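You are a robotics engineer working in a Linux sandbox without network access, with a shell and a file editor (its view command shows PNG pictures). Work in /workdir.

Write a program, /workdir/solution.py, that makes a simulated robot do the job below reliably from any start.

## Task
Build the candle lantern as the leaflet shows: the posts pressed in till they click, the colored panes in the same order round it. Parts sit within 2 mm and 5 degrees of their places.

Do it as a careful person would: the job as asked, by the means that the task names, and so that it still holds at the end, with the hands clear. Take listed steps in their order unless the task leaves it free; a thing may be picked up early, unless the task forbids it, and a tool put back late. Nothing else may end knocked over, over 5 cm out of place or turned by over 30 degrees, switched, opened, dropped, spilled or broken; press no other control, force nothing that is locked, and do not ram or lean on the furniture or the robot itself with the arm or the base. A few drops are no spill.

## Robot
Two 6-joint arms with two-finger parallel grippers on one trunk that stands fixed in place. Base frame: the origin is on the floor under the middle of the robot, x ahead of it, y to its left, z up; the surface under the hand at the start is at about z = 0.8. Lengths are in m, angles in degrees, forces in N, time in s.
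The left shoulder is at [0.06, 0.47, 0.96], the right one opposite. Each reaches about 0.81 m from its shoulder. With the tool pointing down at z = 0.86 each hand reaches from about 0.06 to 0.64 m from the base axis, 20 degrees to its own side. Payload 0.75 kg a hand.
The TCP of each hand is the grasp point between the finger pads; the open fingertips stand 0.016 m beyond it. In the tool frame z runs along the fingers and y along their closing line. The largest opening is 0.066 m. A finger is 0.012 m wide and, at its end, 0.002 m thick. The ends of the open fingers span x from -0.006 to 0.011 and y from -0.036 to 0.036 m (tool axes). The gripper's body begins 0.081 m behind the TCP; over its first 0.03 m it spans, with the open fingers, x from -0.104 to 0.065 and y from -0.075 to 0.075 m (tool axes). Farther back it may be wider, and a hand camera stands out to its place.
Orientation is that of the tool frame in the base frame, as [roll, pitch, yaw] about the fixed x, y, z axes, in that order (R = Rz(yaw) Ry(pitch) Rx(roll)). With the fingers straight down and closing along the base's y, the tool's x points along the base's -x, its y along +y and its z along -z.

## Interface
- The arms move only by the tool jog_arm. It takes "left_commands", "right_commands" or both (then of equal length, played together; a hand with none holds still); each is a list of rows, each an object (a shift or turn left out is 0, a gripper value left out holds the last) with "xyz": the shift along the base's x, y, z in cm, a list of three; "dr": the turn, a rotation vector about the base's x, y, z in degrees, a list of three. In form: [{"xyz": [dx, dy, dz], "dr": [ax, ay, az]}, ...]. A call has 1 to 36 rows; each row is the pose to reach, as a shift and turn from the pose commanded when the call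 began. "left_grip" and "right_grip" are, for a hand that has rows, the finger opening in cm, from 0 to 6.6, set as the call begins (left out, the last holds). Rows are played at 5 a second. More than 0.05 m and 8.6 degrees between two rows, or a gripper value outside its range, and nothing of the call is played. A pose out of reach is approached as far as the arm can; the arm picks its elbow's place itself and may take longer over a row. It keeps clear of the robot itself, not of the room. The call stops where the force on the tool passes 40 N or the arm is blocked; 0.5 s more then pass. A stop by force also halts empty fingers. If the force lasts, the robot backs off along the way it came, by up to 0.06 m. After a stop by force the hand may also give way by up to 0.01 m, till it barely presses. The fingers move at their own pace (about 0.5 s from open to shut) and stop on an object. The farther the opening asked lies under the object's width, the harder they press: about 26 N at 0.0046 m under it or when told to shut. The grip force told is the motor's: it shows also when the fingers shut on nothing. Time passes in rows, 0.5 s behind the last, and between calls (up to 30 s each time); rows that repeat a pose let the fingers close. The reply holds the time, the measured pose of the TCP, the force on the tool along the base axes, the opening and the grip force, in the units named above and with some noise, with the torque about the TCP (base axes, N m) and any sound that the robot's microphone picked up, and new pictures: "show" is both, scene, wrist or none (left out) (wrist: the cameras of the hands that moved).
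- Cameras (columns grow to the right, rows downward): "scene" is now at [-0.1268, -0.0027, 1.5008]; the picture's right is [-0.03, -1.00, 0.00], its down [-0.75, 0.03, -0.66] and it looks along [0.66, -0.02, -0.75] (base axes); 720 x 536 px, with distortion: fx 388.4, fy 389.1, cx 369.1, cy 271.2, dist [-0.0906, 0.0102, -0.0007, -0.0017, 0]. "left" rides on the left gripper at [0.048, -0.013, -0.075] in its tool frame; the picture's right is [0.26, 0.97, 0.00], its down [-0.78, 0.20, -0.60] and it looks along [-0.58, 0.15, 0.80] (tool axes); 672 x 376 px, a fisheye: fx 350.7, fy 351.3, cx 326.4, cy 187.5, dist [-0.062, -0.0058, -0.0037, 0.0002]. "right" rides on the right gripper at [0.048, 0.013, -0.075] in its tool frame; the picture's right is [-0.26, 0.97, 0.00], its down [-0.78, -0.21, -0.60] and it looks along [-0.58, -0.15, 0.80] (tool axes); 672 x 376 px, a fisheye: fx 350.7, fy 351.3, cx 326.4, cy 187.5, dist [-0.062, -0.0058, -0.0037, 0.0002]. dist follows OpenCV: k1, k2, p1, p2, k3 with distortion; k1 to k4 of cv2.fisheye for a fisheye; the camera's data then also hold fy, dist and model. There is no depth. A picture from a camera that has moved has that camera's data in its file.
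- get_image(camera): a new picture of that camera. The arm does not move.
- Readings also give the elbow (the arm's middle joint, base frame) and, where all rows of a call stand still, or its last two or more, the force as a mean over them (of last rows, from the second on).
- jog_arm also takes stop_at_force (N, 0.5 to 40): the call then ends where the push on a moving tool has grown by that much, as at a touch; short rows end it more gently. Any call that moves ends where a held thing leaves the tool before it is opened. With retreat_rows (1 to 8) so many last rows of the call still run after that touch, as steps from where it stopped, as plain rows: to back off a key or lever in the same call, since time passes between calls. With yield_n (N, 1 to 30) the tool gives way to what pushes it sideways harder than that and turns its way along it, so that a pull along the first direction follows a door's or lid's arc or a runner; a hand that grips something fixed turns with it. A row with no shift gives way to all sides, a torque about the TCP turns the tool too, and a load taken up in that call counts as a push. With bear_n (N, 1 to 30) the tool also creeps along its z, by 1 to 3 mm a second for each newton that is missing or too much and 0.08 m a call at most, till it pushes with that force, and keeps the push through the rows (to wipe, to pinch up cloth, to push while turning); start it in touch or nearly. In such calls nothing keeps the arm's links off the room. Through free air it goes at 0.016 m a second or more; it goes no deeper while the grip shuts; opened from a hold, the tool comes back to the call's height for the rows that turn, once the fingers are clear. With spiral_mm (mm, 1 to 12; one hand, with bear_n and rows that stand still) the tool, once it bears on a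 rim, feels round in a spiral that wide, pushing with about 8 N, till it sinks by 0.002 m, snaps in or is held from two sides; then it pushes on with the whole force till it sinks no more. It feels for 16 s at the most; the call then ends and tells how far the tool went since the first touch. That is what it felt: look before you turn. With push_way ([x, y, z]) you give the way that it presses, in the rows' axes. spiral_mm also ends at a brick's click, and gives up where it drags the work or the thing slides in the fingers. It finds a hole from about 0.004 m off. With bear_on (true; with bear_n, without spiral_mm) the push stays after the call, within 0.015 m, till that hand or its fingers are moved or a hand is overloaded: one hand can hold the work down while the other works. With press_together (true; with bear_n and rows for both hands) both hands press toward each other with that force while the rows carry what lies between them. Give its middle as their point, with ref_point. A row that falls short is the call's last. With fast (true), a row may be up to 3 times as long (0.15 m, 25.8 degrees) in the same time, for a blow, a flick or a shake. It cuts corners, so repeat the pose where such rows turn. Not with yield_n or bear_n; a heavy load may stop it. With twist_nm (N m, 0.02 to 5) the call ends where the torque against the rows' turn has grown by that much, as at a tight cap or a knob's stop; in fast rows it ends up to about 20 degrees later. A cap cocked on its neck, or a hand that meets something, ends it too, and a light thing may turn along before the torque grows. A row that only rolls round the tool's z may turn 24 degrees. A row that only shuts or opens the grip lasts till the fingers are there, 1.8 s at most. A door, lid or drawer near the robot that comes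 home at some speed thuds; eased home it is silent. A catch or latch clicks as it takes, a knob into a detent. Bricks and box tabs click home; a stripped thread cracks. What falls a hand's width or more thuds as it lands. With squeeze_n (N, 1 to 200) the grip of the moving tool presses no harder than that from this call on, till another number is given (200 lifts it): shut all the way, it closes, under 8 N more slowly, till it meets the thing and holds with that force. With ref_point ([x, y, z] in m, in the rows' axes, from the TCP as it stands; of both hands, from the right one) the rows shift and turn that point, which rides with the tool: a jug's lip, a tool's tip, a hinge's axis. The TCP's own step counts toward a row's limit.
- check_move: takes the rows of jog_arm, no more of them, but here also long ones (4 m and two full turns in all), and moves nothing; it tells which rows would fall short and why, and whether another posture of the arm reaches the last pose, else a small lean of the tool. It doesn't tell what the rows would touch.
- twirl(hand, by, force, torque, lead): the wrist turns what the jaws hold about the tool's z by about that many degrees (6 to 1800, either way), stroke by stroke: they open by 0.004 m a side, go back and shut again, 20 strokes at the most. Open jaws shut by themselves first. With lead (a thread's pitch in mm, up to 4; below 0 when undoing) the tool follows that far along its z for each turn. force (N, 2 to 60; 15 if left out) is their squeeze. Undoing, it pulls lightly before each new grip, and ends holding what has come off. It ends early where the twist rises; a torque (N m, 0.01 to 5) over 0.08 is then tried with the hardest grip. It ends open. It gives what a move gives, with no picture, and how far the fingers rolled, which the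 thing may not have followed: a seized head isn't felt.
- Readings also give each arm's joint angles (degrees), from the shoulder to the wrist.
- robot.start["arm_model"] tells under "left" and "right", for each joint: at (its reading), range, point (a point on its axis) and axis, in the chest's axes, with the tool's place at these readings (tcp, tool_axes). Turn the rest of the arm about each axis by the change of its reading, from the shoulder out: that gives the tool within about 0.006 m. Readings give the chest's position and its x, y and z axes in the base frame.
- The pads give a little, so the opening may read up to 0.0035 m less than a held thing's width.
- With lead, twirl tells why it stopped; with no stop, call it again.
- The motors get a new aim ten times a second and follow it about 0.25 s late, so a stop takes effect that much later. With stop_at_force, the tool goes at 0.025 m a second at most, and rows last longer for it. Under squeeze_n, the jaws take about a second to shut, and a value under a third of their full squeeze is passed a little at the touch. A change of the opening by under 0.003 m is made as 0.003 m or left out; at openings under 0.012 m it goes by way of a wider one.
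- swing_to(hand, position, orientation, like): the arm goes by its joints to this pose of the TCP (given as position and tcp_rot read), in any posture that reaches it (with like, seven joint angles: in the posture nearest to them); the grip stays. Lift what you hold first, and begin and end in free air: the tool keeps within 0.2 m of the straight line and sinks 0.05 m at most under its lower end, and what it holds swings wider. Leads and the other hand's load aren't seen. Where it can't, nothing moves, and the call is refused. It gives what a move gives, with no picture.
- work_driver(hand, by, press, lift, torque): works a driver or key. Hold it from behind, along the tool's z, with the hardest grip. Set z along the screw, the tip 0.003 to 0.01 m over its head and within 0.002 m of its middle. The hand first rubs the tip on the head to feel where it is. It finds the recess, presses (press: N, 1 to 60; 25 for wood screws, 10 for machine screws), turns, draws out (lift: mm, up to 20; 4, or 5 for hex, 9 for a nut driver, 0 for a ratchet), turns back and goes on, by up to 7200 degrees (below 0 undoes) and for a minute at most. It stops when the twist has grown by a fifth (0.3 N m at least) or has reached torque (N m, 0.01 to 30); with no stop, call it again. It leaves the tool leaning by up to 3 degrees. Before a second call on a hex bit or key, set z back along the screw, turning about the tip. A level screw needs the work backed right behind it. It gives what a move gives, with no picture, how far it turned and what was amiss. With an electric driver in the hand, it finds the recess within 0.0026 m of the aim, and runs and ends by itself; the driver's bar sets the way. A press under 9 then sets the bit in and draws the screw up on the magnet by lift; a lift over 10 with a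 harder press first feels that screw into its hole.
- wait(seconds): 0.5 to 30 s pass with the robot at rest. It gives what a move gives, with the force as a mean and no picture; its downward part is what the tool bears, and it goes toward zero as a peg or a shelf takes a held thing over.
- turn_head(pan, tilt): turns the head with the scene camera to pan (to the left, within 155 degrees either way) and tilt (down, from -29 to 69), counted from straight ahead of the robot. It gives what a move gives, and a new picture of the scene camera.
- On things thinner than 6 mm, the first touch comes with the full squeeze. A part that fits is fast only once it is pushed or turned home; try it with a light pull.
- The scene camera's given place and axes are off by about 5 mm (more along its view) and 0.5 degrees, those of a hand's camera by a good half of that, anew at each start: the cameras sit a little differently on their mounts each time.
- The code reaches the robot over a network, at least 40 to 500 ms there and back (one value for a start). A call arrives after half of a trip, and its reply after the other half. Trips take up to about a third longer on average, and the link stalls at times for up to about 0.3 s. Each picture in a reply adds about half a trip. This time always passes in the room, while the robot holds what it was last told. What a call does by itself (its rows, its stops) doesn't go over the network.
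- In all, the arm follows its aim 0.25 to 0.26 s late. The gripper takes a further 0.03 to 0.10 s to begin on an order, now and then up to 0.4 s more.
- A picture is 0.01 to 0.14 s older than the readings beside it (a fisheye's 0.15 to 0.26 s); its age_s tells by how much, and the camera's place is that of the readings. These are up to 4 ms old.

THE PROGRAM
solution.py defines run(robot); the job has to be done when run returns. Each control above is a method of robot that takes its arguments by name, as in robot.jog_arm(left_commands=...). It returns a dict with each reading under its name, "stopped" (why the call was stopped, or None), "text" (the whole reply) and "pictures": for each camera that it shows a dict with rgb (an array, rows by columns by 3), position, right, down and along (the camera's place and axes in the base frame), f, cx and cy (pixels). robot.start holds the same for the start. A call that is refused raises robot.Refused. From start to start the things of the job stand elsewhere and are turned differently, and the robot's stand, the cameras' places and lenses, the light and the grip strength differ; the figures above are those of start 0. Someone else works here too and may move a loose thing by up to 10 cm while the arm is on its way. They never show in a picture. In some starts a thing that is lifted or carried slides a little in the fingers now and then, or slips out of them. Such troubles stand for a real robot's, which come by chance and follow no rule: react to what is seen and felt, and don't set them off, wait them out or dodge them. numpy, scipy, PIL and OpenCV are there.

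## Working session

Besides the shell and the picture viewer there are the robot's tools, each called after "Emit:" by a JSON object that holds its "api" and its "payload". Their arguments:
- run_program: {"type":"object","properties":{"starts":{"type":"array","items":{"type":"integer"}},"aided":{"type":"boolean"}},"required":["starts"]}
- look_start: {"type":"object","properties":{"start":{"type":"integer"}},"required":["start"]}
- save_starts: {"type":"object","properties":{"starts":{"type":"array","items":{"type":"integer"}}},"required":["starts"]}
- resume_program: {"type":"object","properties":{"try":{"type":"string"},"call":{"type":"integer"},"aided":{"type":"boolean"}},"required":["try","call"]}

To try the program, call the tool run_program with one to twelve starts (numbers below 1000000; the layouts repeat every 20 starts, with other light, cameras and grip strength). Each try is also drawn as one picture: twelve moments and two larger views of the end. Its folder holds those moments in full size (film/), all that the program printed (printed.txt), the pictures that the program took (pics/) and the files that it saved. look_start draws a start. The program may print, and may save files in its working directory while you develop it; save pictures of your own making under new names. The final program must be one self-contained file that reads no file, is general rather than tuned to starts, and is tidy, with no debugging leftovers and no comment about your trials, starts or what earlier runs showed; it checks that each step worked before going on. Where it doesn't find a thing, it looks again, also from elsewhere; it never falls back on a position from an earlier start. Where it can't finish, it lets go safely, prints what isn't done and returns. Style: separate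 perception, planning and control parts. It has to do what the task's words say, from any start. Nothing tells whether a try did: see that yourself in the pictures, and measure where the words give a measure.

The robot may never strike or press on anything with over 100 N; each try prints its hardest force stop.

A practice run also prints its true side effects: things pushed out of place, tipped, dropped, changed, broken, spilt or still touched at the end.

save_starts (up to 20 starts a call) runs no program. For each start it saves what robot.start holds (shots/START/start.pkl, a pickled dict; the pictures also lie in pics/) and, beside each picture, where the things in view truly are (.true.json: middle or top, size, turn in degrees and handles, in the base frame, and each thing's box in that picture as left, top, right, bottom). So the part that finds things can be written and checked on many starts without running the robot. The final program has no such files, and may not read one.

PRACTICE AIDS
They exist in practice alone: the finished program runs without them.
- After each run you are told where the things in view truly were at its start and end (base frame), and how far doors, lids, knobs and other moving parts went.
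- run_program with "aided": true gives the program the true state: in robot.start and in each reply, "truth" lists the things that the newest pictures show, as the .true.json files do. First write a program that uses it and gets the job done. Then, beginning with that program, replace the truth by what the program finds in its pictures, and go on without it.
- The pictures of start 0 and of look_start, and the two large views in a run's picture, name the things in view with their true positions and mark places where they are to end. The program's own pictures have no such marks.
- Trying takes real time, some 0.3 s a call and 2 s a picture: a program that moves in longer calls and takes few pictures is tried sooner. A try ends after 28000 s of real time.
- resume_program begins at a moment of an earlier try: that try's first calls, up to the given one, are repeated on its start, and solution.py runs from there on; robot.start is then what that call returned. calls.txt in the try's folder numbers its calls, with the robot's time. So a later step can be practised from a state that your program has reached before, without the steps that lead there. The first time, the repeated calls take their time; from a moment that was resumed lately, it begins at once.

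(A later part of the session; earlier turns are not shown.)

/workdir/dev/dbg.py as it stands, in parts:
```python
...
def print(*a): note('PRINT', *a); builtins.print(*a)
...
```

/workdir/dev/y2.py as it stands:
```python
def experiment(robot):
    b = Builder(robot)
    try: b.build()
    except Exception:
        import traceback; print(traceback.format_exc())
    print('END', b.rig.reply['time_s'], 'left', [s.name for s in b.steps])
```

Emit:
{"api": "run_program", "payload": {"starts": [1,6,11,12], "aided": true}}

```text
start 1: the program ran to its end; ended at 832 s after 361 calls; force stops 0; side effects: lantern yellow is still touched; picture: runs/021_start1/film.png
truly, at the start (base frame, m): lantern plinth middle [0.459, 0.122, 0.809], turned 3.0 degrees; votive candle middle [0.468, 0.259, 0.828], turned -130.0 degrees; blue pane middle [0.416, -0.214, 0.857], turned -89.0 degrees; pink pane middle [0.516, -0.212, 0.857], turned -89.0 degrees; yellow pane middle [0.366, -0.215, 0.857], turned -89.0 degrees; green pane middle [0.466, -0.213, 0.857], turned -89.0 degrees; lantern top middle [0.426, -0.046, 0.836], turned -163.0 degrees; grooved post middle [0.467, 0.541, 0.87], turned -87.0 degrees; grooved post middle [0.471, 0.471, 0.87], turned -87.0 degrees; grooved post middle [0.475, 0.401, 0.87], turned -87.0 degrees; grooved post middle [0.479, 0.331, 0.87], turned -87.0 degrees; pane board middle [0.44, -0.148, 0.81], turned -89.0 degrees; leaflet middle [0.658, -0.14, 0.933], turned -90.0 degrees; open ink pad middle [0.605, 0.16, 0.807], turned -90.0 degrees; self-inking stamp middle [0.6, 0.27, 0.835], turned -90.0 degrees; post board middle [0.418, 0.433, 0.81], turned -87.0 degrees
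truly, at the end (base frame, m): lantern plinth middle [0.391, 0.097, 0.809], turned 179.0 degrees; votive candle middle [0.392, 0.096, 0.831], turned 72.0 degrees; blue pane middle [0.439, 0.097, 0.867], turned 89.0 degrees; pink pane middle [0.392, 0.145, 0.867], turned -1.0 degrees; yellow pane middle [0.295, -0.596, 1.038], turned -180.0 degrees; green pane middle [0.343, 0.098, 0.867], turned -91.0 degrees; lantern top middle [0.425, -0.046, 0.836], turned -163.0 degrees; grooved post middle [0.44, 0.145, 0.869], turned 89.0 degrees; grooved post middle [0.438, 0.049, 0.869], turned 90.0 degrees; grooved post middle [0.344, 0.146, 0.869], turned 90.0 degrees; grooved post middle [0.342, 0.05, 0.869], turned 179.0 degrees; post board middle [0.417, 0.433, 0.81], turned -87.0 degrees; gift tag middle [0.62, 0.585, 0.8], turned -95.0 degrees; paper creaser middle [0.624, 0.515, 0.803], turned -86.0 degrees; rubber stamp middle [0.6, 0.43, 0.834], turned -90.0 degrees; gift tag middle [0.63, 0.665, 0.8], turned -84.0 degrees
truly, parts that move: calculator two key slides from 0 (shut) to 2 (open) mm: -0 at the start, -0 to -0 on the way, -0 at the end; calculator zero key slides from 0 (shut) to 2 (open) mm: -0 at the start, -0 to -0 on the way, -0 at the end
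While fitting the yellow pane: the yellow pane's place is out of reach.
While fitting the yellow pane: the yellow pane's place is out of reach.
While fitting the yellow pane: the yellow pane's place is out of reach.
While fitting the yellow pane: the yellow pane's place is out of reach.
While fitting the yellow pane: the yellow pane's place is out of reach.
END 832.1 left ['yellow pane', 'top']

start 6: the program ran to its end; ended at 964 s after 452 calls; force stops 0; side effects: none; picture: runs/021_start6/film.png
truly, at the start (base frame, m): lantern plinth middle [0.465, -0.051, 0.809], turned -168.0 degrees; votive candle middle [0.413, 0.131, 0.832], turned -179.0 degrees; blue pane middle [0.452, -0.414, 0.857], turned -93.0 degrees; pink pane middle [0.552, -0.42, 0.857], turned -93.0 degrees; yellow pane middle [0.402, -0.411, 0.857], turned -93.0 degrees; green pane middle [0.502, -0.417, 0.857], turned -93.0 degrees; lantern top middle [0.506, -0.252, 0.836], turned -64.0 degrees; grooved post middle [0.539, 0.339, 0.87], turned -90.0 degrees; grooved post middle [0.539, 0.269, 0.87], turned -90.0 degrees; grooved post middle [0.539, 0.199, 0.87], turned -90.0 degrees; grooved post middle [0.539, 0.129, 0.87], turned -90.0 degrees; card blank middle [0.67, 0.605, 0.8], turned -94.0 degrees; pane board middle [0.48, -0.351, 0.81], turned -93.0 degrees; booklet middle [0.69, 0.765, 0.801], turned -87.0 degrees; gift tag middle [0.68, 0.465, 0.8], turned -84.0 degrees
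truly, at the end (base frame, m): lantern plinth middle [0.436, -0.099, 0.809], turned 1.0 degrees; votive candle middle [0.437, -0.101, 0.831], turned -43.0 degrees; blue pane middle [0.435, -0.051, 0.867], turned -179.0 degrees; pink pane middle [0.388, -0.101, 0.867], turned -89.0 degrees; yellow pane middle [0.484, -0.098, 0.867], turned -89.0 degrees; green pane middle [0.437, -0.147, 0.867], turned -179.0 degrees; lantern top middle [0.436, -0.099, 0.947], turned -180.0 degrees; grooved post middle [0.387, -0.052, 0.869], turned -179.0 degrees; grooved post middle [0.483, -0.05, 0.869], turned 1.0 degrees; grooved post middle [0.389, -0.148, 0.869], turned -89.0 degrees; grooved post middle [0.485, -0.146, 0.869], turned 1.0 degrees; pane board middle [0.48, -0.351, 0.81], turned -93.0 degrees
truly, parts that move: calculator equals key slides from 0 (shut) to 2 (open) mm: -0 at the start, -0 to -0 on the way, -0 at the end; calculator plus key slides from 0 (shut) to 2 (open) mm: -0 at the start, -0 to -0 on the way, -0 at the end; calculator three key slides from 0 (shut) to 2 (open) mm: -0 at the start, -0 to -0 on the way, -0 at the end
END 964.4 left []

start 11: the program ran to its end; ended at 1032 s after 549 calls; force stops 0; side effects: none; picture: runs/021_start11/film.png
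truly, at the start (base frame, m): lantern plinth middle [0.355, -0.042, 0.809], turned -101.0 degrees; votive candle middle [0.314, 0.208, 0.832], turned 125.0 degrees; blue pane middle [0.353, -0.391, 0.857], turned -93.0 degrees; pink pane middle [0.452, -0.397, 0.857], turned -93.0 degrees; yellow pane middle [0.303, -0.388, 0.857], turned -93.0 degrees; green pane middle [0.403, -0.394, 0.857], turned -93.0 degrees; lantern top middle [0.306, -0.25, 0.836], turned 93.0 degrees; grooved post middle [0.435, 0.326, 0.87], turned -90.0 degrees; grooved post middle [0.435, 0.256, 0.87], turned -90.0 degrees; grooved post middle [0.435, 0.186, 0.87], turned -90.0 degrees; grooved post middle [0.434, 0.116, 0.87], turned -90.0 degrees; self-inking stamp middle [0.55, 0.12, 0.835], turned -90.0 degrees; post board middle [0.38, 0.222, 0.81], turned -90.0 degrees; pane board middle [0.381, -0.328, 0.81], turned -93.0 degrees; open ink pad middle [0.555, 0.01, 0.807], turned -90.0 degrees; rubber stamp middle [0.55, 0.2, 0.834], turned -90.0 degrees
truly, at the end (base frame, m): lantern plinth middle [0.332, -0.002, 0.809], turned -93.0 degrees; votive candle middle [0.332, -0.001, 0.831], turned 31.0 degrees; blue pane middle [0.285, 0.0, 0.867], turned 87.0 degrees; pink pane middle [0.329, -0.049, 0.867], turned -3.0 degrees; yellow pane middle [0.335, 0.046, 0.867], turned -3.0 degrees; green pane middle [0.38, -0.004, 0.867], turned -93.0 degrees; lantern top middle [0.332, -0.002, 0.947], turned -93.0 degrees; grooved post middle [0.287, 0.049, 0.869], turned 177.0 degrees; grooved post middle [0.383, 0.044, 0.869], turned 177.0 degrees; grooved post middle [0.282, -0.047, 0.869], turned 87.0 degrees; grooved post middle [0.378, -0.052, 0.869], turned 87.0 degrees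; card blank middle [0.57, 0.655, 0.8], turned -94.0 degrees; pane board middle [0.38, -0.328, 0.81], turned -94.0 degrees; gift tag middle [0.58, 0.515, 0.8], turned -84.0 degrees; gift tag middle [0.57, 0.435, 0.8], turned -95.0 degrees; paper creaser middle [0.574, 0.365, 0.803], turned -86.0 degrees
While fitting the first post: the first post does not go in.
END 1031.8 left []

start 12: the program ran to its end; ended at 802 s after 415 calls; force stops 0; side effects: none; picture: runs/021_start12/film.png
truly, at the start (base frame, m): lantern plinth middle [0.346, 0.075, 0.809], turned -56.0 degrees; votive candle middle [0.523, 0.437, 0.819], turned 98.0 degrees; blue pane middle [0.352, -0.277, 0.857], turned -93.0 degrees; pink pane middle [0.452, -0.283, 0.857], turned -93.0 degrees; yellow pane middle [0.302, -0.275, 0.857], turned -93.0 degrees; green pane middle [0.402, -0.28, 0.857], turned -93.0 degrees; lantern top middle [0.306, -0.144, 0.836], turned 79.0 degrees; grooved post middle [0.435, 0.465, 0.87], turned -91.0 degrees; grooved post middle [0.434, 0.395, 0.87], turned -91.0 degrees; grooved post middle [0.433, 0.325, 0.87], turned -91.0 degrees; grooved post middle [0.432, 0.255, 0.87], turned -91.0 degrees; pane board middle [0.38, -0.214, 0.81], turned -93.0 degrees; self-inking stamp middle [0.55, 0.22, 0.835], turned -90.0 degrees; post board middle [0.378, 0.36, 0.81], turned -91.0 degrees; rubber stamp middle [0.55, 0.3, 0.834], turned -90.0 degrees; open ink pad middle [0.555, 0.11, 0.807], turned -90.0 degrees
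truly, at the end (base frame, m): lantern plinth middle [0.346, 0.03, 0.809], turned -84.0 degrees; votive candle middle [0.345, 0.03, 0.831], turned 82.0 degrees; blue pane middle [0.299, 0.026, 0.867], turned 96.0 degrees; pink pane middle [0.351, -0.018, 0.867], turned -174.0 degrees; green pane middle [0.394, 0.036, 0.867], turned -84.0 degrees; lantern top middle [0.346, 0.03, 0.947], turned 95.0 degrees; grooved post middle [0.303, -0.022, 0.869], turned -84.0 degrees; grooved post middle [0.294, 0.073, 0.869], turned -84.0 degrees; grooved post middle [0.399, -0.013, 0.869], turned -84.0 degrees; grooved post middle [0.389, 0.083, 0.869], turned -84.0 degrees; post board middle [0.378, 0.36, 0.81], turned -91.0 degrees; gift tag middle [0.57, 0.535, 0.8], turned -95.0 degrees; gift tag middle [0.58, 0.615, 0.8], turned -84.0 degrees; paper creaser middle [0.575, 0.468, 0.803], turned -90.0 degrees; rubber stamp middle [0.549, 0.381, 0.834], turned -90.0 degrees; card blank middle [0.57, 0.755, 0.8], turned -94.0 degrees
While fitting the top: the top does not go in.
END 801.9 left []
```

```bash
cd /workdir; cat > dev/sm.py <<'E'
import sys,re,glob
for d in sys.argv[1:]:
  for run in sorted(glob.glob(f'/workdir/runs/{d}*')):
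    L=open(run+'/out.txt').read().splitlines(); o=[]; h=s=0; low={}
    for l in L+['=====  ']:
        if l.startswith('====='):
            if h: o[-1]+=f' h{h}s{s}'
            o.append('\n  '+l[6:9] if 0 else '| '+l[6:9]); h=s=0
        elif l.startswith('hold'): o[-1]+=':'+l.split()[-1]
        elif l.startswith('  hover'): h+=1
        elif l.startswith('  SINK'): s+=1
        elif l.startswith('stroke'): o[-1]+=' [%s%s]'%(l.split()[1][0],l.split()[2][:2])
        elif l.startswith('  press'): p=l.split()[1]
        elif l.startswith('RESULT') and 'post' in l: o[-1]+=' p'+p
        elif l.startswith(('PRINT','NO CLICK','STOPPED')): o[-1]+=' <'+re.sub(r'PRINT (While fitting the [a-z ]+:)?','',l)[:70]+'>'
    print(run.split('/')[-1],' '.join(o[:-1]))
E
python3 dev/sm.py 021; grep -v "  look" runs/021_start11/out.txt | sed -n '/== first post/,/== second post/p' | cut -c1-170 | awk 'NR<46 || /SINK|PRINT|RESULT|held/' | head -90
```

```text
021_start1 | can:0 h2s1 | fir:0 p28 h12s2 | sec:12 p44 h12s3 | thi:0 p28 h6s1 | fou:0 p36 h4s1 | pin [lfo]:35 h5s1 | blu:35 h2s1 | gre [lfi]:35 h2s1 | yel:43 < the yellow pane's place is out of reach.> | yel < the yellow pane's place is out of reach.> | yel < the yellow pane's place is out of reach.> | yel < the yellow pane's place is out of reach.> | yel < the yellow pane's place is out of reach.> <END 832.1 left ['yellow pane', 'top']>
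021_start11 | can [lpl]:0 h3s1 | fir:24 < the first post does not go in.> h53s16 | fir p28 h49s13 | sec:0 p20 h2s1 | thi:0 p36 h3s1 | fou:0 p12 h3s1 | pin:0 h2s1 | blu:0 h4s1 | gre:15 h5s1 | yel:35 h6s1 | top:15 <END 1031.8 left []> h2s1
021_start12 | can:60 h4s2 | fir:0 p28 h2s1 | sec:0 p44 h2s1 | thi:0 p12 h3s1 | fou:0 p28 h6s1 | pin [rfo]:0 h2s1 | blu:15 h2s1 | gre:25 h5s1 | yel:35 h3s1 | top:15 < the top does not go in.> h33s16 | top <END 801.9 left []> h9s2
021_start6 | can [lpl]:15 h2s1 | fir:12 p28 h6s1 | sec:12 p36 h2s1 | thi:24 p20 h26s7 | fou [lse] [rse]:0 p28 h4s1 | pin [rse] [rfo] [rfo] [rfo] [rfo]:0 h4s1 | blu:15 h3s1 | gre:0 h3s1 | yel:15 h2s1 | top:0 <END 964.4 left []> h6s5
===== first post
hold first post [ 0.    2.74 39.22] mm [ 18.8 -18.8  88.6] deg tilt 24
reach first post [0.07 0.61 1.44] mm [ 0.1 -0.2  0.1] deg
gripped #57 t134 F [4.6, -5.7, 0.7] w 0.0148 
held [ 0.02 -2.46  0.3 ] mm [-1.1  0.   0.5] deg
  hover [[-0.95, 0.34, 5.43], [-0.95, 0.34, 5.39]] side 0.83 dq [ 0.08 -0.42  0.71  0.   -0.44  0.  ]
  hover [[-0.43, 0.62, 4.52], [-0.43, 0.66, 4.47]] side 0.29 dq [-0.03  0.25 -0.24  0.    0.34  0.  ]
  hover [[0.41, 0.1, 4.45], [0.41, 0.14, 4.44]] side 0.46 dq [-0.03  0.2  -0.12  0.    0.02 -0.31]
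  hover [[0.64, 0.3, 2.13], [0.64, 0.27, 2.11]] side 0.60 dq [-0.05 -0.1   0.03  0.   -0.01  0.  ]
  hover [[0.29, -0.57, 2.32], [0.29, -0.59, 2.3]] side 0.15 dq [ 0.01  0.1  -0.31  0.    0.18  0.  ]
  SINK [0. 0.] [[-1.75, 1.3, -0.61], [-1.75, 1.28, -0.67]] F [-8.7 12.2  4. ] free -0.2
  hover [[-0.63, 1.41, 2.83], [-0.63, 1.4, 2.78]] side 0.50 dq [-0.05 -0.14  0.18  0.    0.24  0.  ]
  hover [[0.49, 0.16, 3.31], [0.49, 0.13, 3.3]] side 0.34 dq [-0.03  0.02  0.02  0.   -0.07  0.  ]
  hover [[0.7, 0.27, 2.18], [0.7, 0.24, 2.18]] side 0.73 dq [-0.07  0.03 -0.22  0.    0.22  0.  ]
  hover [[-0.2, 0.13, 3.06], [-0.2, 0.09, 3.08]] side 0.39 dq [ 0.04 -0.19  0.4   0.   -0.32  0.  ]
  hover [[0.45, 0.06, 3.03], [0.45, 0.03, 3.06]] side 0.66 dq [ 0.18  0.15 -0.4  -0.7   0.23  0.61]
  hover [[-0.3, 2.2, 1.78], [-0.3, 2.12, 1.74]] side 2.41 dq [ 0.35  0.7  -2.02 -1.76  2.21  2.  ]
  SINK [0. 0.] [[-4.93, 0.41, 0.25], [-4.93, 0.5, 0.22]] F [-4.2  6.2  3.5] free 1.2
  hover [[1.18, 1.97, 2.82], [1.18, 1.96, 2.84]] side 2.07 dq [-0.17 -0.29  0.52  0.   -0.2  -0.31]
  hover [[-0.08, -0.36, 2.97], [-0.08, -0.39, 2.99]] side 0.49 dq [ 0.04 -0.05  0.11  0.   -0.16  0.  ]
  hover [[-0.07, 0.58, 3.38], [-0.07, 0.53, 3.41]] side 0.03 dq [ 0.   -0.26  0.59  0.   -0.43  0.  ]
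  SINK [0. 0.] [[-2.58, 2.92, -0.17], [-2.58, 2.91, -0.21]] F [-7.3  9.3  1.7] free -1.6
  hover [[0.83, 0.29, 3.09], [0.83, 0.28, 3.12]] side 0.52 dq [-0.05  0.09 -0.16  0.    0.14  0.  ]
  hover [[1.95, -0.82, 2.56], [1.94, -0.83, 2.65]] side 0.87 dq [ 0.26  0.24 -0.64 -0.95  0.11  0.5 ]
  hover [[1.06, 0.86, 3.25], [1.06, 0.86, 3.25]] side 1.07 dq [-0.1  -0.01  0.06  0.   -0.    0.  ]
  hover [[1.02, 0.33, 2.98], [1.02, 0.35, 3.01]] side 0.70 dq [-0.05 -0.05  0.09  0.   -0.09 -0.31]
  hover [[0.68, -0.21, 2.96], [0.68, -0.26, 2.96]] side 0.02 dq [ 0.    0.05 -0.1   0.    0.01  0.  ]
  SINK [0.35 0.  ] [[-2.05, 2.1, -0.3], [-2.05, 2.1, -0.35]] F [-7.6 10.4  3.7] free 0.8
  hover [[-0.13, 0.75, 3.99], [-0.13, 0.71, 3.98]] side 0.57 dq [-0.05  0.12 -0.07  0.    0.14  0.  ]
  hover [[0.43, -0.07, 2.85], [0.43, -0.11, 2.88]] side 0.38 dq [-0.04  0.03 -0.07  0.   -0.05  0.  ]
  hover [[-0.21, 0.8, 3.69], [-0.21, 0.74, 3.74]] side 0.68 dq [ 0.22 -0.08  0.18 -0.79 -0.16  0.65]
  hover [[-0.55, 0.65, 3.68], [-0.55, 0.68, 3.64]] side 0.54 dq [-0.05  0.32 -0.55  0.    0.64  0.  ]
  hover [[-0.37, 1.19, 3.89], [-0.37, 1.21, 3.88]] side 0.92 dq [-0.08  0.19 -0.25  0.    0.44  0.  ]
  hover [[0.52, -0.04, 3.08], [0.52, -0.03, 3.15]] side 0.45 dq [-0.02 -0.17  0.4   0.   -0.47 -0.38]
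  SINK [-0.35  0.  ] [[-1.5, 2.14, -0.57], [-1.5, 2.17, -0.56]] F [-7.9 11.   6.3] free 0.5
  hover [[-1.72, 2.77, 3.42], [-1.72, 2.75, 3.43]] side 0.06 dq [ 0.01 -0.62  1.22  0.   -0.38  0.  ]
  SINK [0.   0.35] [[-2.2, 4.35, -0.46], [-2.2, 4.39, -0.45]] F [-5.1  5.5  2.3] free -1.5
  hover [[-0.13, 1.31, 3.27], [-0.13, 1.28, 3.28]] side 0.68 dq [-0.06 -0.41  0.83  0.   -0.42  0.  ]
  hover [[-1.53, 0.56, 2.84], [-1.53, 0.59, 2.85]] side 0.83 dq [ 0.09 -0.51  0.93  0.   -0.41 -0.33]
  hover [[-0.42, 0.8, 3.17], [-0.42, 0.79, 3.17]] side 1.14 dq [ 0.28  0.57 -1.32 -1.1   1.38  0.94]
  hover [[-0.08, 0.24, 3.1], [-0.08, 0.2, 3.11]] side 0.00 dq [ 0.   -0.34  0.7   0.   -0.5   0.  ]
  SINK [ 0.   -0.35] [[-2.49, 2.7, -0.57], [-2.49, 2.69, -0.62]] F [-5.4  8.3  2.6] free -1.1
  hover [[0.14, 1.03, 3.43], [0.14, 1.0, 3.46]] side 0.57 dq [-0.05 -0.19  0.44  0.   -0.23  0.  ]
  hover [[0.1, 1.04, 2.71], [0.1, 1.04, 2.74]] side 0.81 dq [-0.07  0.04 -0.15  0.    0.36  0.  ]
  hover [[-0.79, 1.02, 2.94], [-0.79, 1.06, 2.97]] side 0.50 dq [ 0.25  0.11 -0.4  -0.79  0.63  0.26]
  SINK [0. 0.] [[-0.51, 1.38, -1.63], [-0.51, 1.4, -1.59]] F [-3.4  5.4  5.3] free 0.1
  SINK [0.35 0.35] [[0.34, 1.77, -1.0], [0.34, 1.78, -0.96]] F [-8.1 12.4  5.1] free 0.1
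  SINK [-0.35 -0.35] [[-2.32, 2.67, -0.16], [-2.32, 2.67, -0.17]] F [-1.7  3.2  5.1] free 1.0
  SINK [ 0.35 -0.35] [[-3.34, 3.46, -0.18], [-3.34, 3.45, -0.24]] F [ 1.6 -1.4  5.1] free -0.6
  SINK [-0.35  0.35] [[-1.74, 2.76, -0.63], [-1.74, 2.78, -0.63]] F [-3.1  6.5  4.8] free 1.4
  SINK [0.7 0. ] [[-1.22, 2.28, 0.03], [-1.22, 2.3, -0.01]] F [-3.4  5.2  5.2] free -0.2
  SINK [-0.7  0. ] [[-2.39, 1.56, -0.3], [-2.39, 1.57, -0.34]] F [-6.2  9.9  4.3] free 0.1
  SINK [0.  0.7] [[-0.73, 1.61, -0.8], [-0.73, 1.64, -0.75]] F [-3.9  7.4  3.8] free -0.7
  SINK [ 0.  -0.7] [[-2.86, 4.12, 0.02], [-2.86, 4.13, -0.05]] F [ 3.7 -5.   7.2] free 0.1
PRINT While fitting the first post: the first post does not go in.
  SINK [0. 0.] [[-2.09, 2.06, -0.06], [-2.09, 2.1, -0.11]] F [-4.8  7.9  3.4] free -0.4
  SINK [0. 0.] [[-3.11, 3.24, -0.21], [-3.11, 3.26, -0.29]] F [-5.8  8.1  2.7] free 0.9
  SINK [0. 0.] [[-2.4, 2.34, -0.47], [-2.4, 2.34, -0.47]] F [-6.9 10.   3.4] free 0.8
  SINK [0.35 0.  ] [[-1.17, 2.48, -0.32], [-1.17, 2.51, -0.36]] F [-4.   4.8  3.5] free 0.1
  SINK [-0.35  0.  ] [[-3.27, 3.51, -0.18], [-3.28, 3.53, -0.27]] F [ 0.7 -0.8  5.6] free -0.1
  SINK [0.   0.35] [[-1.19, 1.62, -0.32], [-1.19, 1.64, -0.31]] F [-7.2 11.5  4.8] free 1.0
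  SINK [ 0.   -0.35] [[-0.11, 1.18, -1.13], [-0.11, 1.21, -1.13]] F [-8.1 12.9  4.6] free 0.0
  SINK [0. 0.] [[-0.7, 1.38, -1.23], [-0.7, 1.38, -1.22]] F [-1.5  3.9  4.9] free -0.4
  SINK [0.35 0.35] [[-0.08, 2.08, -0.43], [-0.08, 2.1, -0.41]] F [-4.7  9.   4.6] free -0.1
  SINK [-0.35 -0.35] [[-2.03, 1.13, 0.07], [-2.03, 1.14, 0.03]] F [-5.8  8.4  4.1] free 0.4
  SINK [ 0.35 -0.35] [[0.42, 1.01, -1.49], [0.42, 1.0, -1.49]] F [-3.9  6.5  4.2] free 0.4
  SINK [-0.35  0.35] [[-1.8, 2.18, -0.28], [-1.8, 2.19, -0.29]] F [-0.8  2.5  5.3] free -0.4
  SINK [0.7 0. ] [[0.12, -0.12, -6.63], [0.12, -0.13, -6.59]] F [-2.4  4.   0.8] free -0.2
RESULT first post Sighting(points=162, match=0.9506172839506173) [-0.29  0.64 -0.65] mm [-0.1  0.  -0.2] deg ('true', [0.378, -0.052, 0.869], 87.0, 0, ('rel', [47.5, 48.6
```

```bash
cd /workdir && grep -v "  look" runs/021_start12/out.txt | sed -n '/== top/,$p' | cut -c1-150 | awk 'NR<22 || /PRINT|RESULT|held/' ; echo; grep -v "  look" runs/021_start6/out.txt | sed -n '/== top/,$p' | cut -c1-150 | grep -v hover; echo;  grep -E "^stroke|^slid" runs/021_start6/out.txt runs/021_start11/out.txt | cut -d: -f2 | sed 's/  */ /g' | cut -c1-200
```

```text
===== top
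hold top [ 2.9   0.   54.78] mm [  0. -15.   0.] deg tilt 15
reach top [ 1.06 -0.16  1.12] mm [-0.1  0.1 -0. ] deg
gripped #286 t574 F [-1.4, -2.3, 0.2] w 0.0122 
held [ 1.33 -0.06  1.3 ] mm [ 0.1  0.3 -0.1] deg
  hover [[0.37, -1.44, 1.35], [0.37, -1.62, 1.09]] side 1.08 dq [ 0.1  -0.6   0.18  0.    0.15  0.  ]
  hover [[-2.83, -3.2, 0.57], [-2.89, -0.51, 0.11]] side 4.75 dq [ 0.27 -0.72  0.91  0.   -1.16  2.57]
  hover [[-1.46, -0.08, 4.33], [-1.47, 0.91, 4.88]] side 1.05 dq [ 0.03  0.68 -0.91  0.    0.41  0.87]
  SINK [0. 0.] [[1.22, -0.67, -0.15], [1.21, -0.46, 0.85]] F [1.8 0.8 4.4] free 0.5
  hover [[1.56, -0.85, 7.42], [1.55, -0.44, 7.47]] side 0.23 dq [-0.02 -0.38  1.5   0.   -0.97  0.  ]
  SINK [0. 0.] [[1.45, -0.46, -0.32], [1.44, -0.48, 0.5]] F [5.4 8.1 6.9] free 2.3
  hover [[0.57, 0.05, 6.25], [0.57, 0.29, 5.78]] side 0.24 dq [-0.02 -0.89  2.23  0.   -1.95  0.  ]
  SINK [0. 0.] [[2.67, -1.06, -0.83], [2.67, -1.37, -0.09]] F [4.3 6.7 8.6] free 2.3
  hover [[0.69, 0.49, 4.14], [0.68, 0.54, 2.67]] side 0.86 dq [ 0.07 -1.97  3.81  0.   -3.74 -0.58]
  SINK [1.5 0. ] [[3.94, -1.67, -2.56], [3.93, -2.0, -1.72]] F [5.3 6.3 8.2] free 1.7
  hover [[-2.57, 2.12, 7.54], [-2.59, 2.21, 6.3]] side 0.78 dq [-0.04 -0.83  2.4   0.   -2.9  -0.42]
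  SINK [-1.5  0. ] [[0.56, 0.17, -1.03], [0.56, 0.13, -0.62]] F [0.6 2.4 8. ] free 2.4
  hover [[-1.05, 0.97, 5.11], [-1.05, 1.6, 5.29]] side 1.21 dq [ 0.07  0.28 -0.07  0.   -0.17  0.59]
  hover [[0.75, 2.56, 2.88], [0.75, 2.92, 3.37]] side 1.50 dq [-0.14  0.18 -0.3   0.    0.31  0.  ]
  hover [[-1.14, 3.15, 3.38], [-1.14, 3.42, 3.67]] side 0.77 dq [-0.07  0.32 -0.39  0.   -0.07  0.  ]
  SINK [0.  1.5] [[2.18, 1.0, -0.56], [2.17, 1.0, 0.6]] F [1.9 3.  9.1] free 1.1
PRINT While fitting the top: the top does not go in.
RESULT top Sighting(points=250, match=0.96) [ 0.08 -0.46 -0.49] mm [ 0.1 -0.6  0.2] deg ('true', [0.346, 0.03, 0.947], 95.0, 0, ('rel', [0.0, 0.0, 100
PRINT END 801.9 left []

===== top
hold top [-7.  0. 54.] mm [ 0. -0.  0.] deg tilt 0
reach top [-0.2   0.72  1.19] mm [-0.2  0.1 -0.2] deg
gripped #422 t904 F [2.1, 0.3, -0.3] w 0.0106 
held [-0.59  1.31  3.78] mm [1.5 0.2 0. ] deg
  SINK [0. 0.] [[1.06, 0.57, -0.11], [1.06, 0.7, 0.75]] F [6.9 7.6 6.2] free 1.6
  SINK [0. 0.] [[0.32, 0.36, 0.23], [0.32, 0.45, 0.7]] F [5.7 6.7 6.6] free 1.9
  SINK [0. 0.] [[0.81, 0.49, 0.06], [0.81, 0.59, 0.73]] F [6.3 7.2 6.1] free 1.9
  SINK [1.5 0. ] [[3.29, 0.77, -0.15], [3.29, 0.68, 0.5]] F [8.1 7.  6.3] free 1.2
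  SINK [-1.5  0. ] [[-1.22, -0.53, -10.33], [-1.22, -0.59, -10.58]] F [7.9 8.4 2. ] free 1.4
  seen [[-1.79, -1.13, -10.42], [-1.79, -1.01, -10.78]]
lowered #447 t950 F [-6.2, -6.9, -3.9] w 0.0102 
[[-1.32, -1.52, -10.49], [-1.32, -1.4, -10.64]] release 0.0
RESULT top Sighting(points=287, match=0.9337979094076655) [-1.68  0.77 -0.21] mm [ 0.1 -0.3 -2.6] deg ('true', [0.436, -0.099, 0.947], -180.0, 0, ('re
PRINT END 964.4 left []

stroke left plinth [-41. 3.4 8.5] mm [-23.5 -23.5 -87.8] deg [462.54 -56.33 817.65] mm [ -0.2 0. 101.7] deg [440.94 -12.88 818. ] mm [ 0. 0. 86.7] deg
slid #20 t58 F [1.6, -3.9, -0.6] w 0.0409 
slid to [438.27 -17.43 817.78] mm [-0. -0.1 87. ] deg goal [440.94 -12.88 818. ] mm [ 0. 0. 86.7] deg
stroke left second post [ 0. 2.93 45.62] mm [ 9.4 -9.4 89.6] deg [433.98 -11.68 818.25] mm [ 0.2 -0. 84.3] deg [457.49 -23.87 818.08] mm [ -0. -0. -146.8] deg
slid #199 t407 F [1.5, -1.9, 0.3] w 0.0152 
slid to [456.71 -26.43 818.31] mm [ 0.1 0.1 -149.1] deg goal [439.09 -11.96 818. ] mm [ 0. 0. -88.2] deg
stroke right second post [ 3. 0. 62.] mm [ 0. -0. 0.] deg [456.71 -26.43 818.31] mm [ 0.1 0.1 -149.1] deg [439.09 -11.96 818. ] mm [ 0. 0. -88.2] deg
slid #216 t454 F [3.6, 3.9, 2.7] w 0.0152 
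slid to [441.25 -13.11 818.66] mm [ -0.1 -0.1 -90.5] deg goal [439.09 -11.96 818. ] mm [ 0. 0. -88.2] deg
stroke right second post [ 3. 0. 62.] mm [ 0. -0. 0.] deg [440.79 -13.08 818.64] mm [-0. -0. -0.] deg [ 441.38 -108.49 818. ] mm [ 0. 0. -0.] deg
slid #261 t559 F [0.8, 3.3, -0.2] w 0.0152 
slid to [ 437.84 -100.28 818.73] mm [-0. -0.1 1.2] deg goal [ 441.38 -108.49 818. ] mm [ 0. 0. -0.] deg
stroke right fourth post [ 3. 0. 62.] mm [ 0. -0. 0.] deg [ 437.84 -100.28 818.73] mm [-0. -0.1 1.2] deg [ 441.38 -108.49 818. ] mm [ 0. 0. -0.] deg
slid #273 t585 F [3.2, 6.0, -0.7] w 0.0152 
slid to [ 437.12 -100.59 818.79] mm [-0. -0.1 1.7] deg goal [ 441.38 -108.49 818. ] mm [ 0. 0. -0.] deg
stroke right fourth post [ 3. 0. 62.] mm [ 0. -0. 0.] deg [ 437.12 -100.59 818.79] mm [-0. -0.1 1.7] deg [ 441.38 -108.49 818. ] mm [ 0. 0. -0.] deg
slid #285 t614 F [1.8, 5.1, -0.2] w 0.0152 
slid to [ 436.76 -100.29 818.83] mm [-0. -0.1 1.9] deg goal [ 441.38 -108.49 818. ] mm [ 0. 0. -0.] deg
stroke right fourth post [ 3. 0. 62.] mm [ 0. -0. 0.] deg [ 436.76 -100.29 818.83] mm [-0. -0.1 1.9] deg [ 441.38 -108.49 818. ] mm [ 0. 0. -0.] deg
slid #297 t644 F [-2.7, -1.2, 0.4] w 0.0152 
slid to [ 436.53 -101.11 818.92] mm [ 0. -0.1 2. ] deg goal [ 441.38 -108.49 818. ] mm [ 0. 0. -0.] deg
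stroke right fourth post [ 3. 0. 62.] mm [ 0. -0. 0.] deg [ 436.53 -101.11 818.92] mm [ 0. -0.1 2. ] deg [ 441.38 -108.49 818. ] mm [ 0. 0. -0.] deg
slid #309 t672 F [-3.7, -1.6, 0.1] w 0.0152 
slid to [ 436.59 -100.98 818.85] mm [-0. -0.1 2. ] deg goal [ 441.38 -108.49 818. ] mm [ 0. 0. -0.] deg
stroke left plinth [41. 3. 8.] mm [ 0. -0. 90.] deg [349.54 -40.5 817.83] mm [-0. -0.1 78.6] deg [336.38 -10.26 818. ] mm [ 0. 0. 86.1] deg
slid #21 t65 F [0.4, -2.3, 0.0] w 0.041 
slid to [336.58 -12.59 817.96] mm [ 0. -0.1 85.9] deg goal [336.38 -10.26 818. ] mm [ 0. 0. 86.1] deg
```

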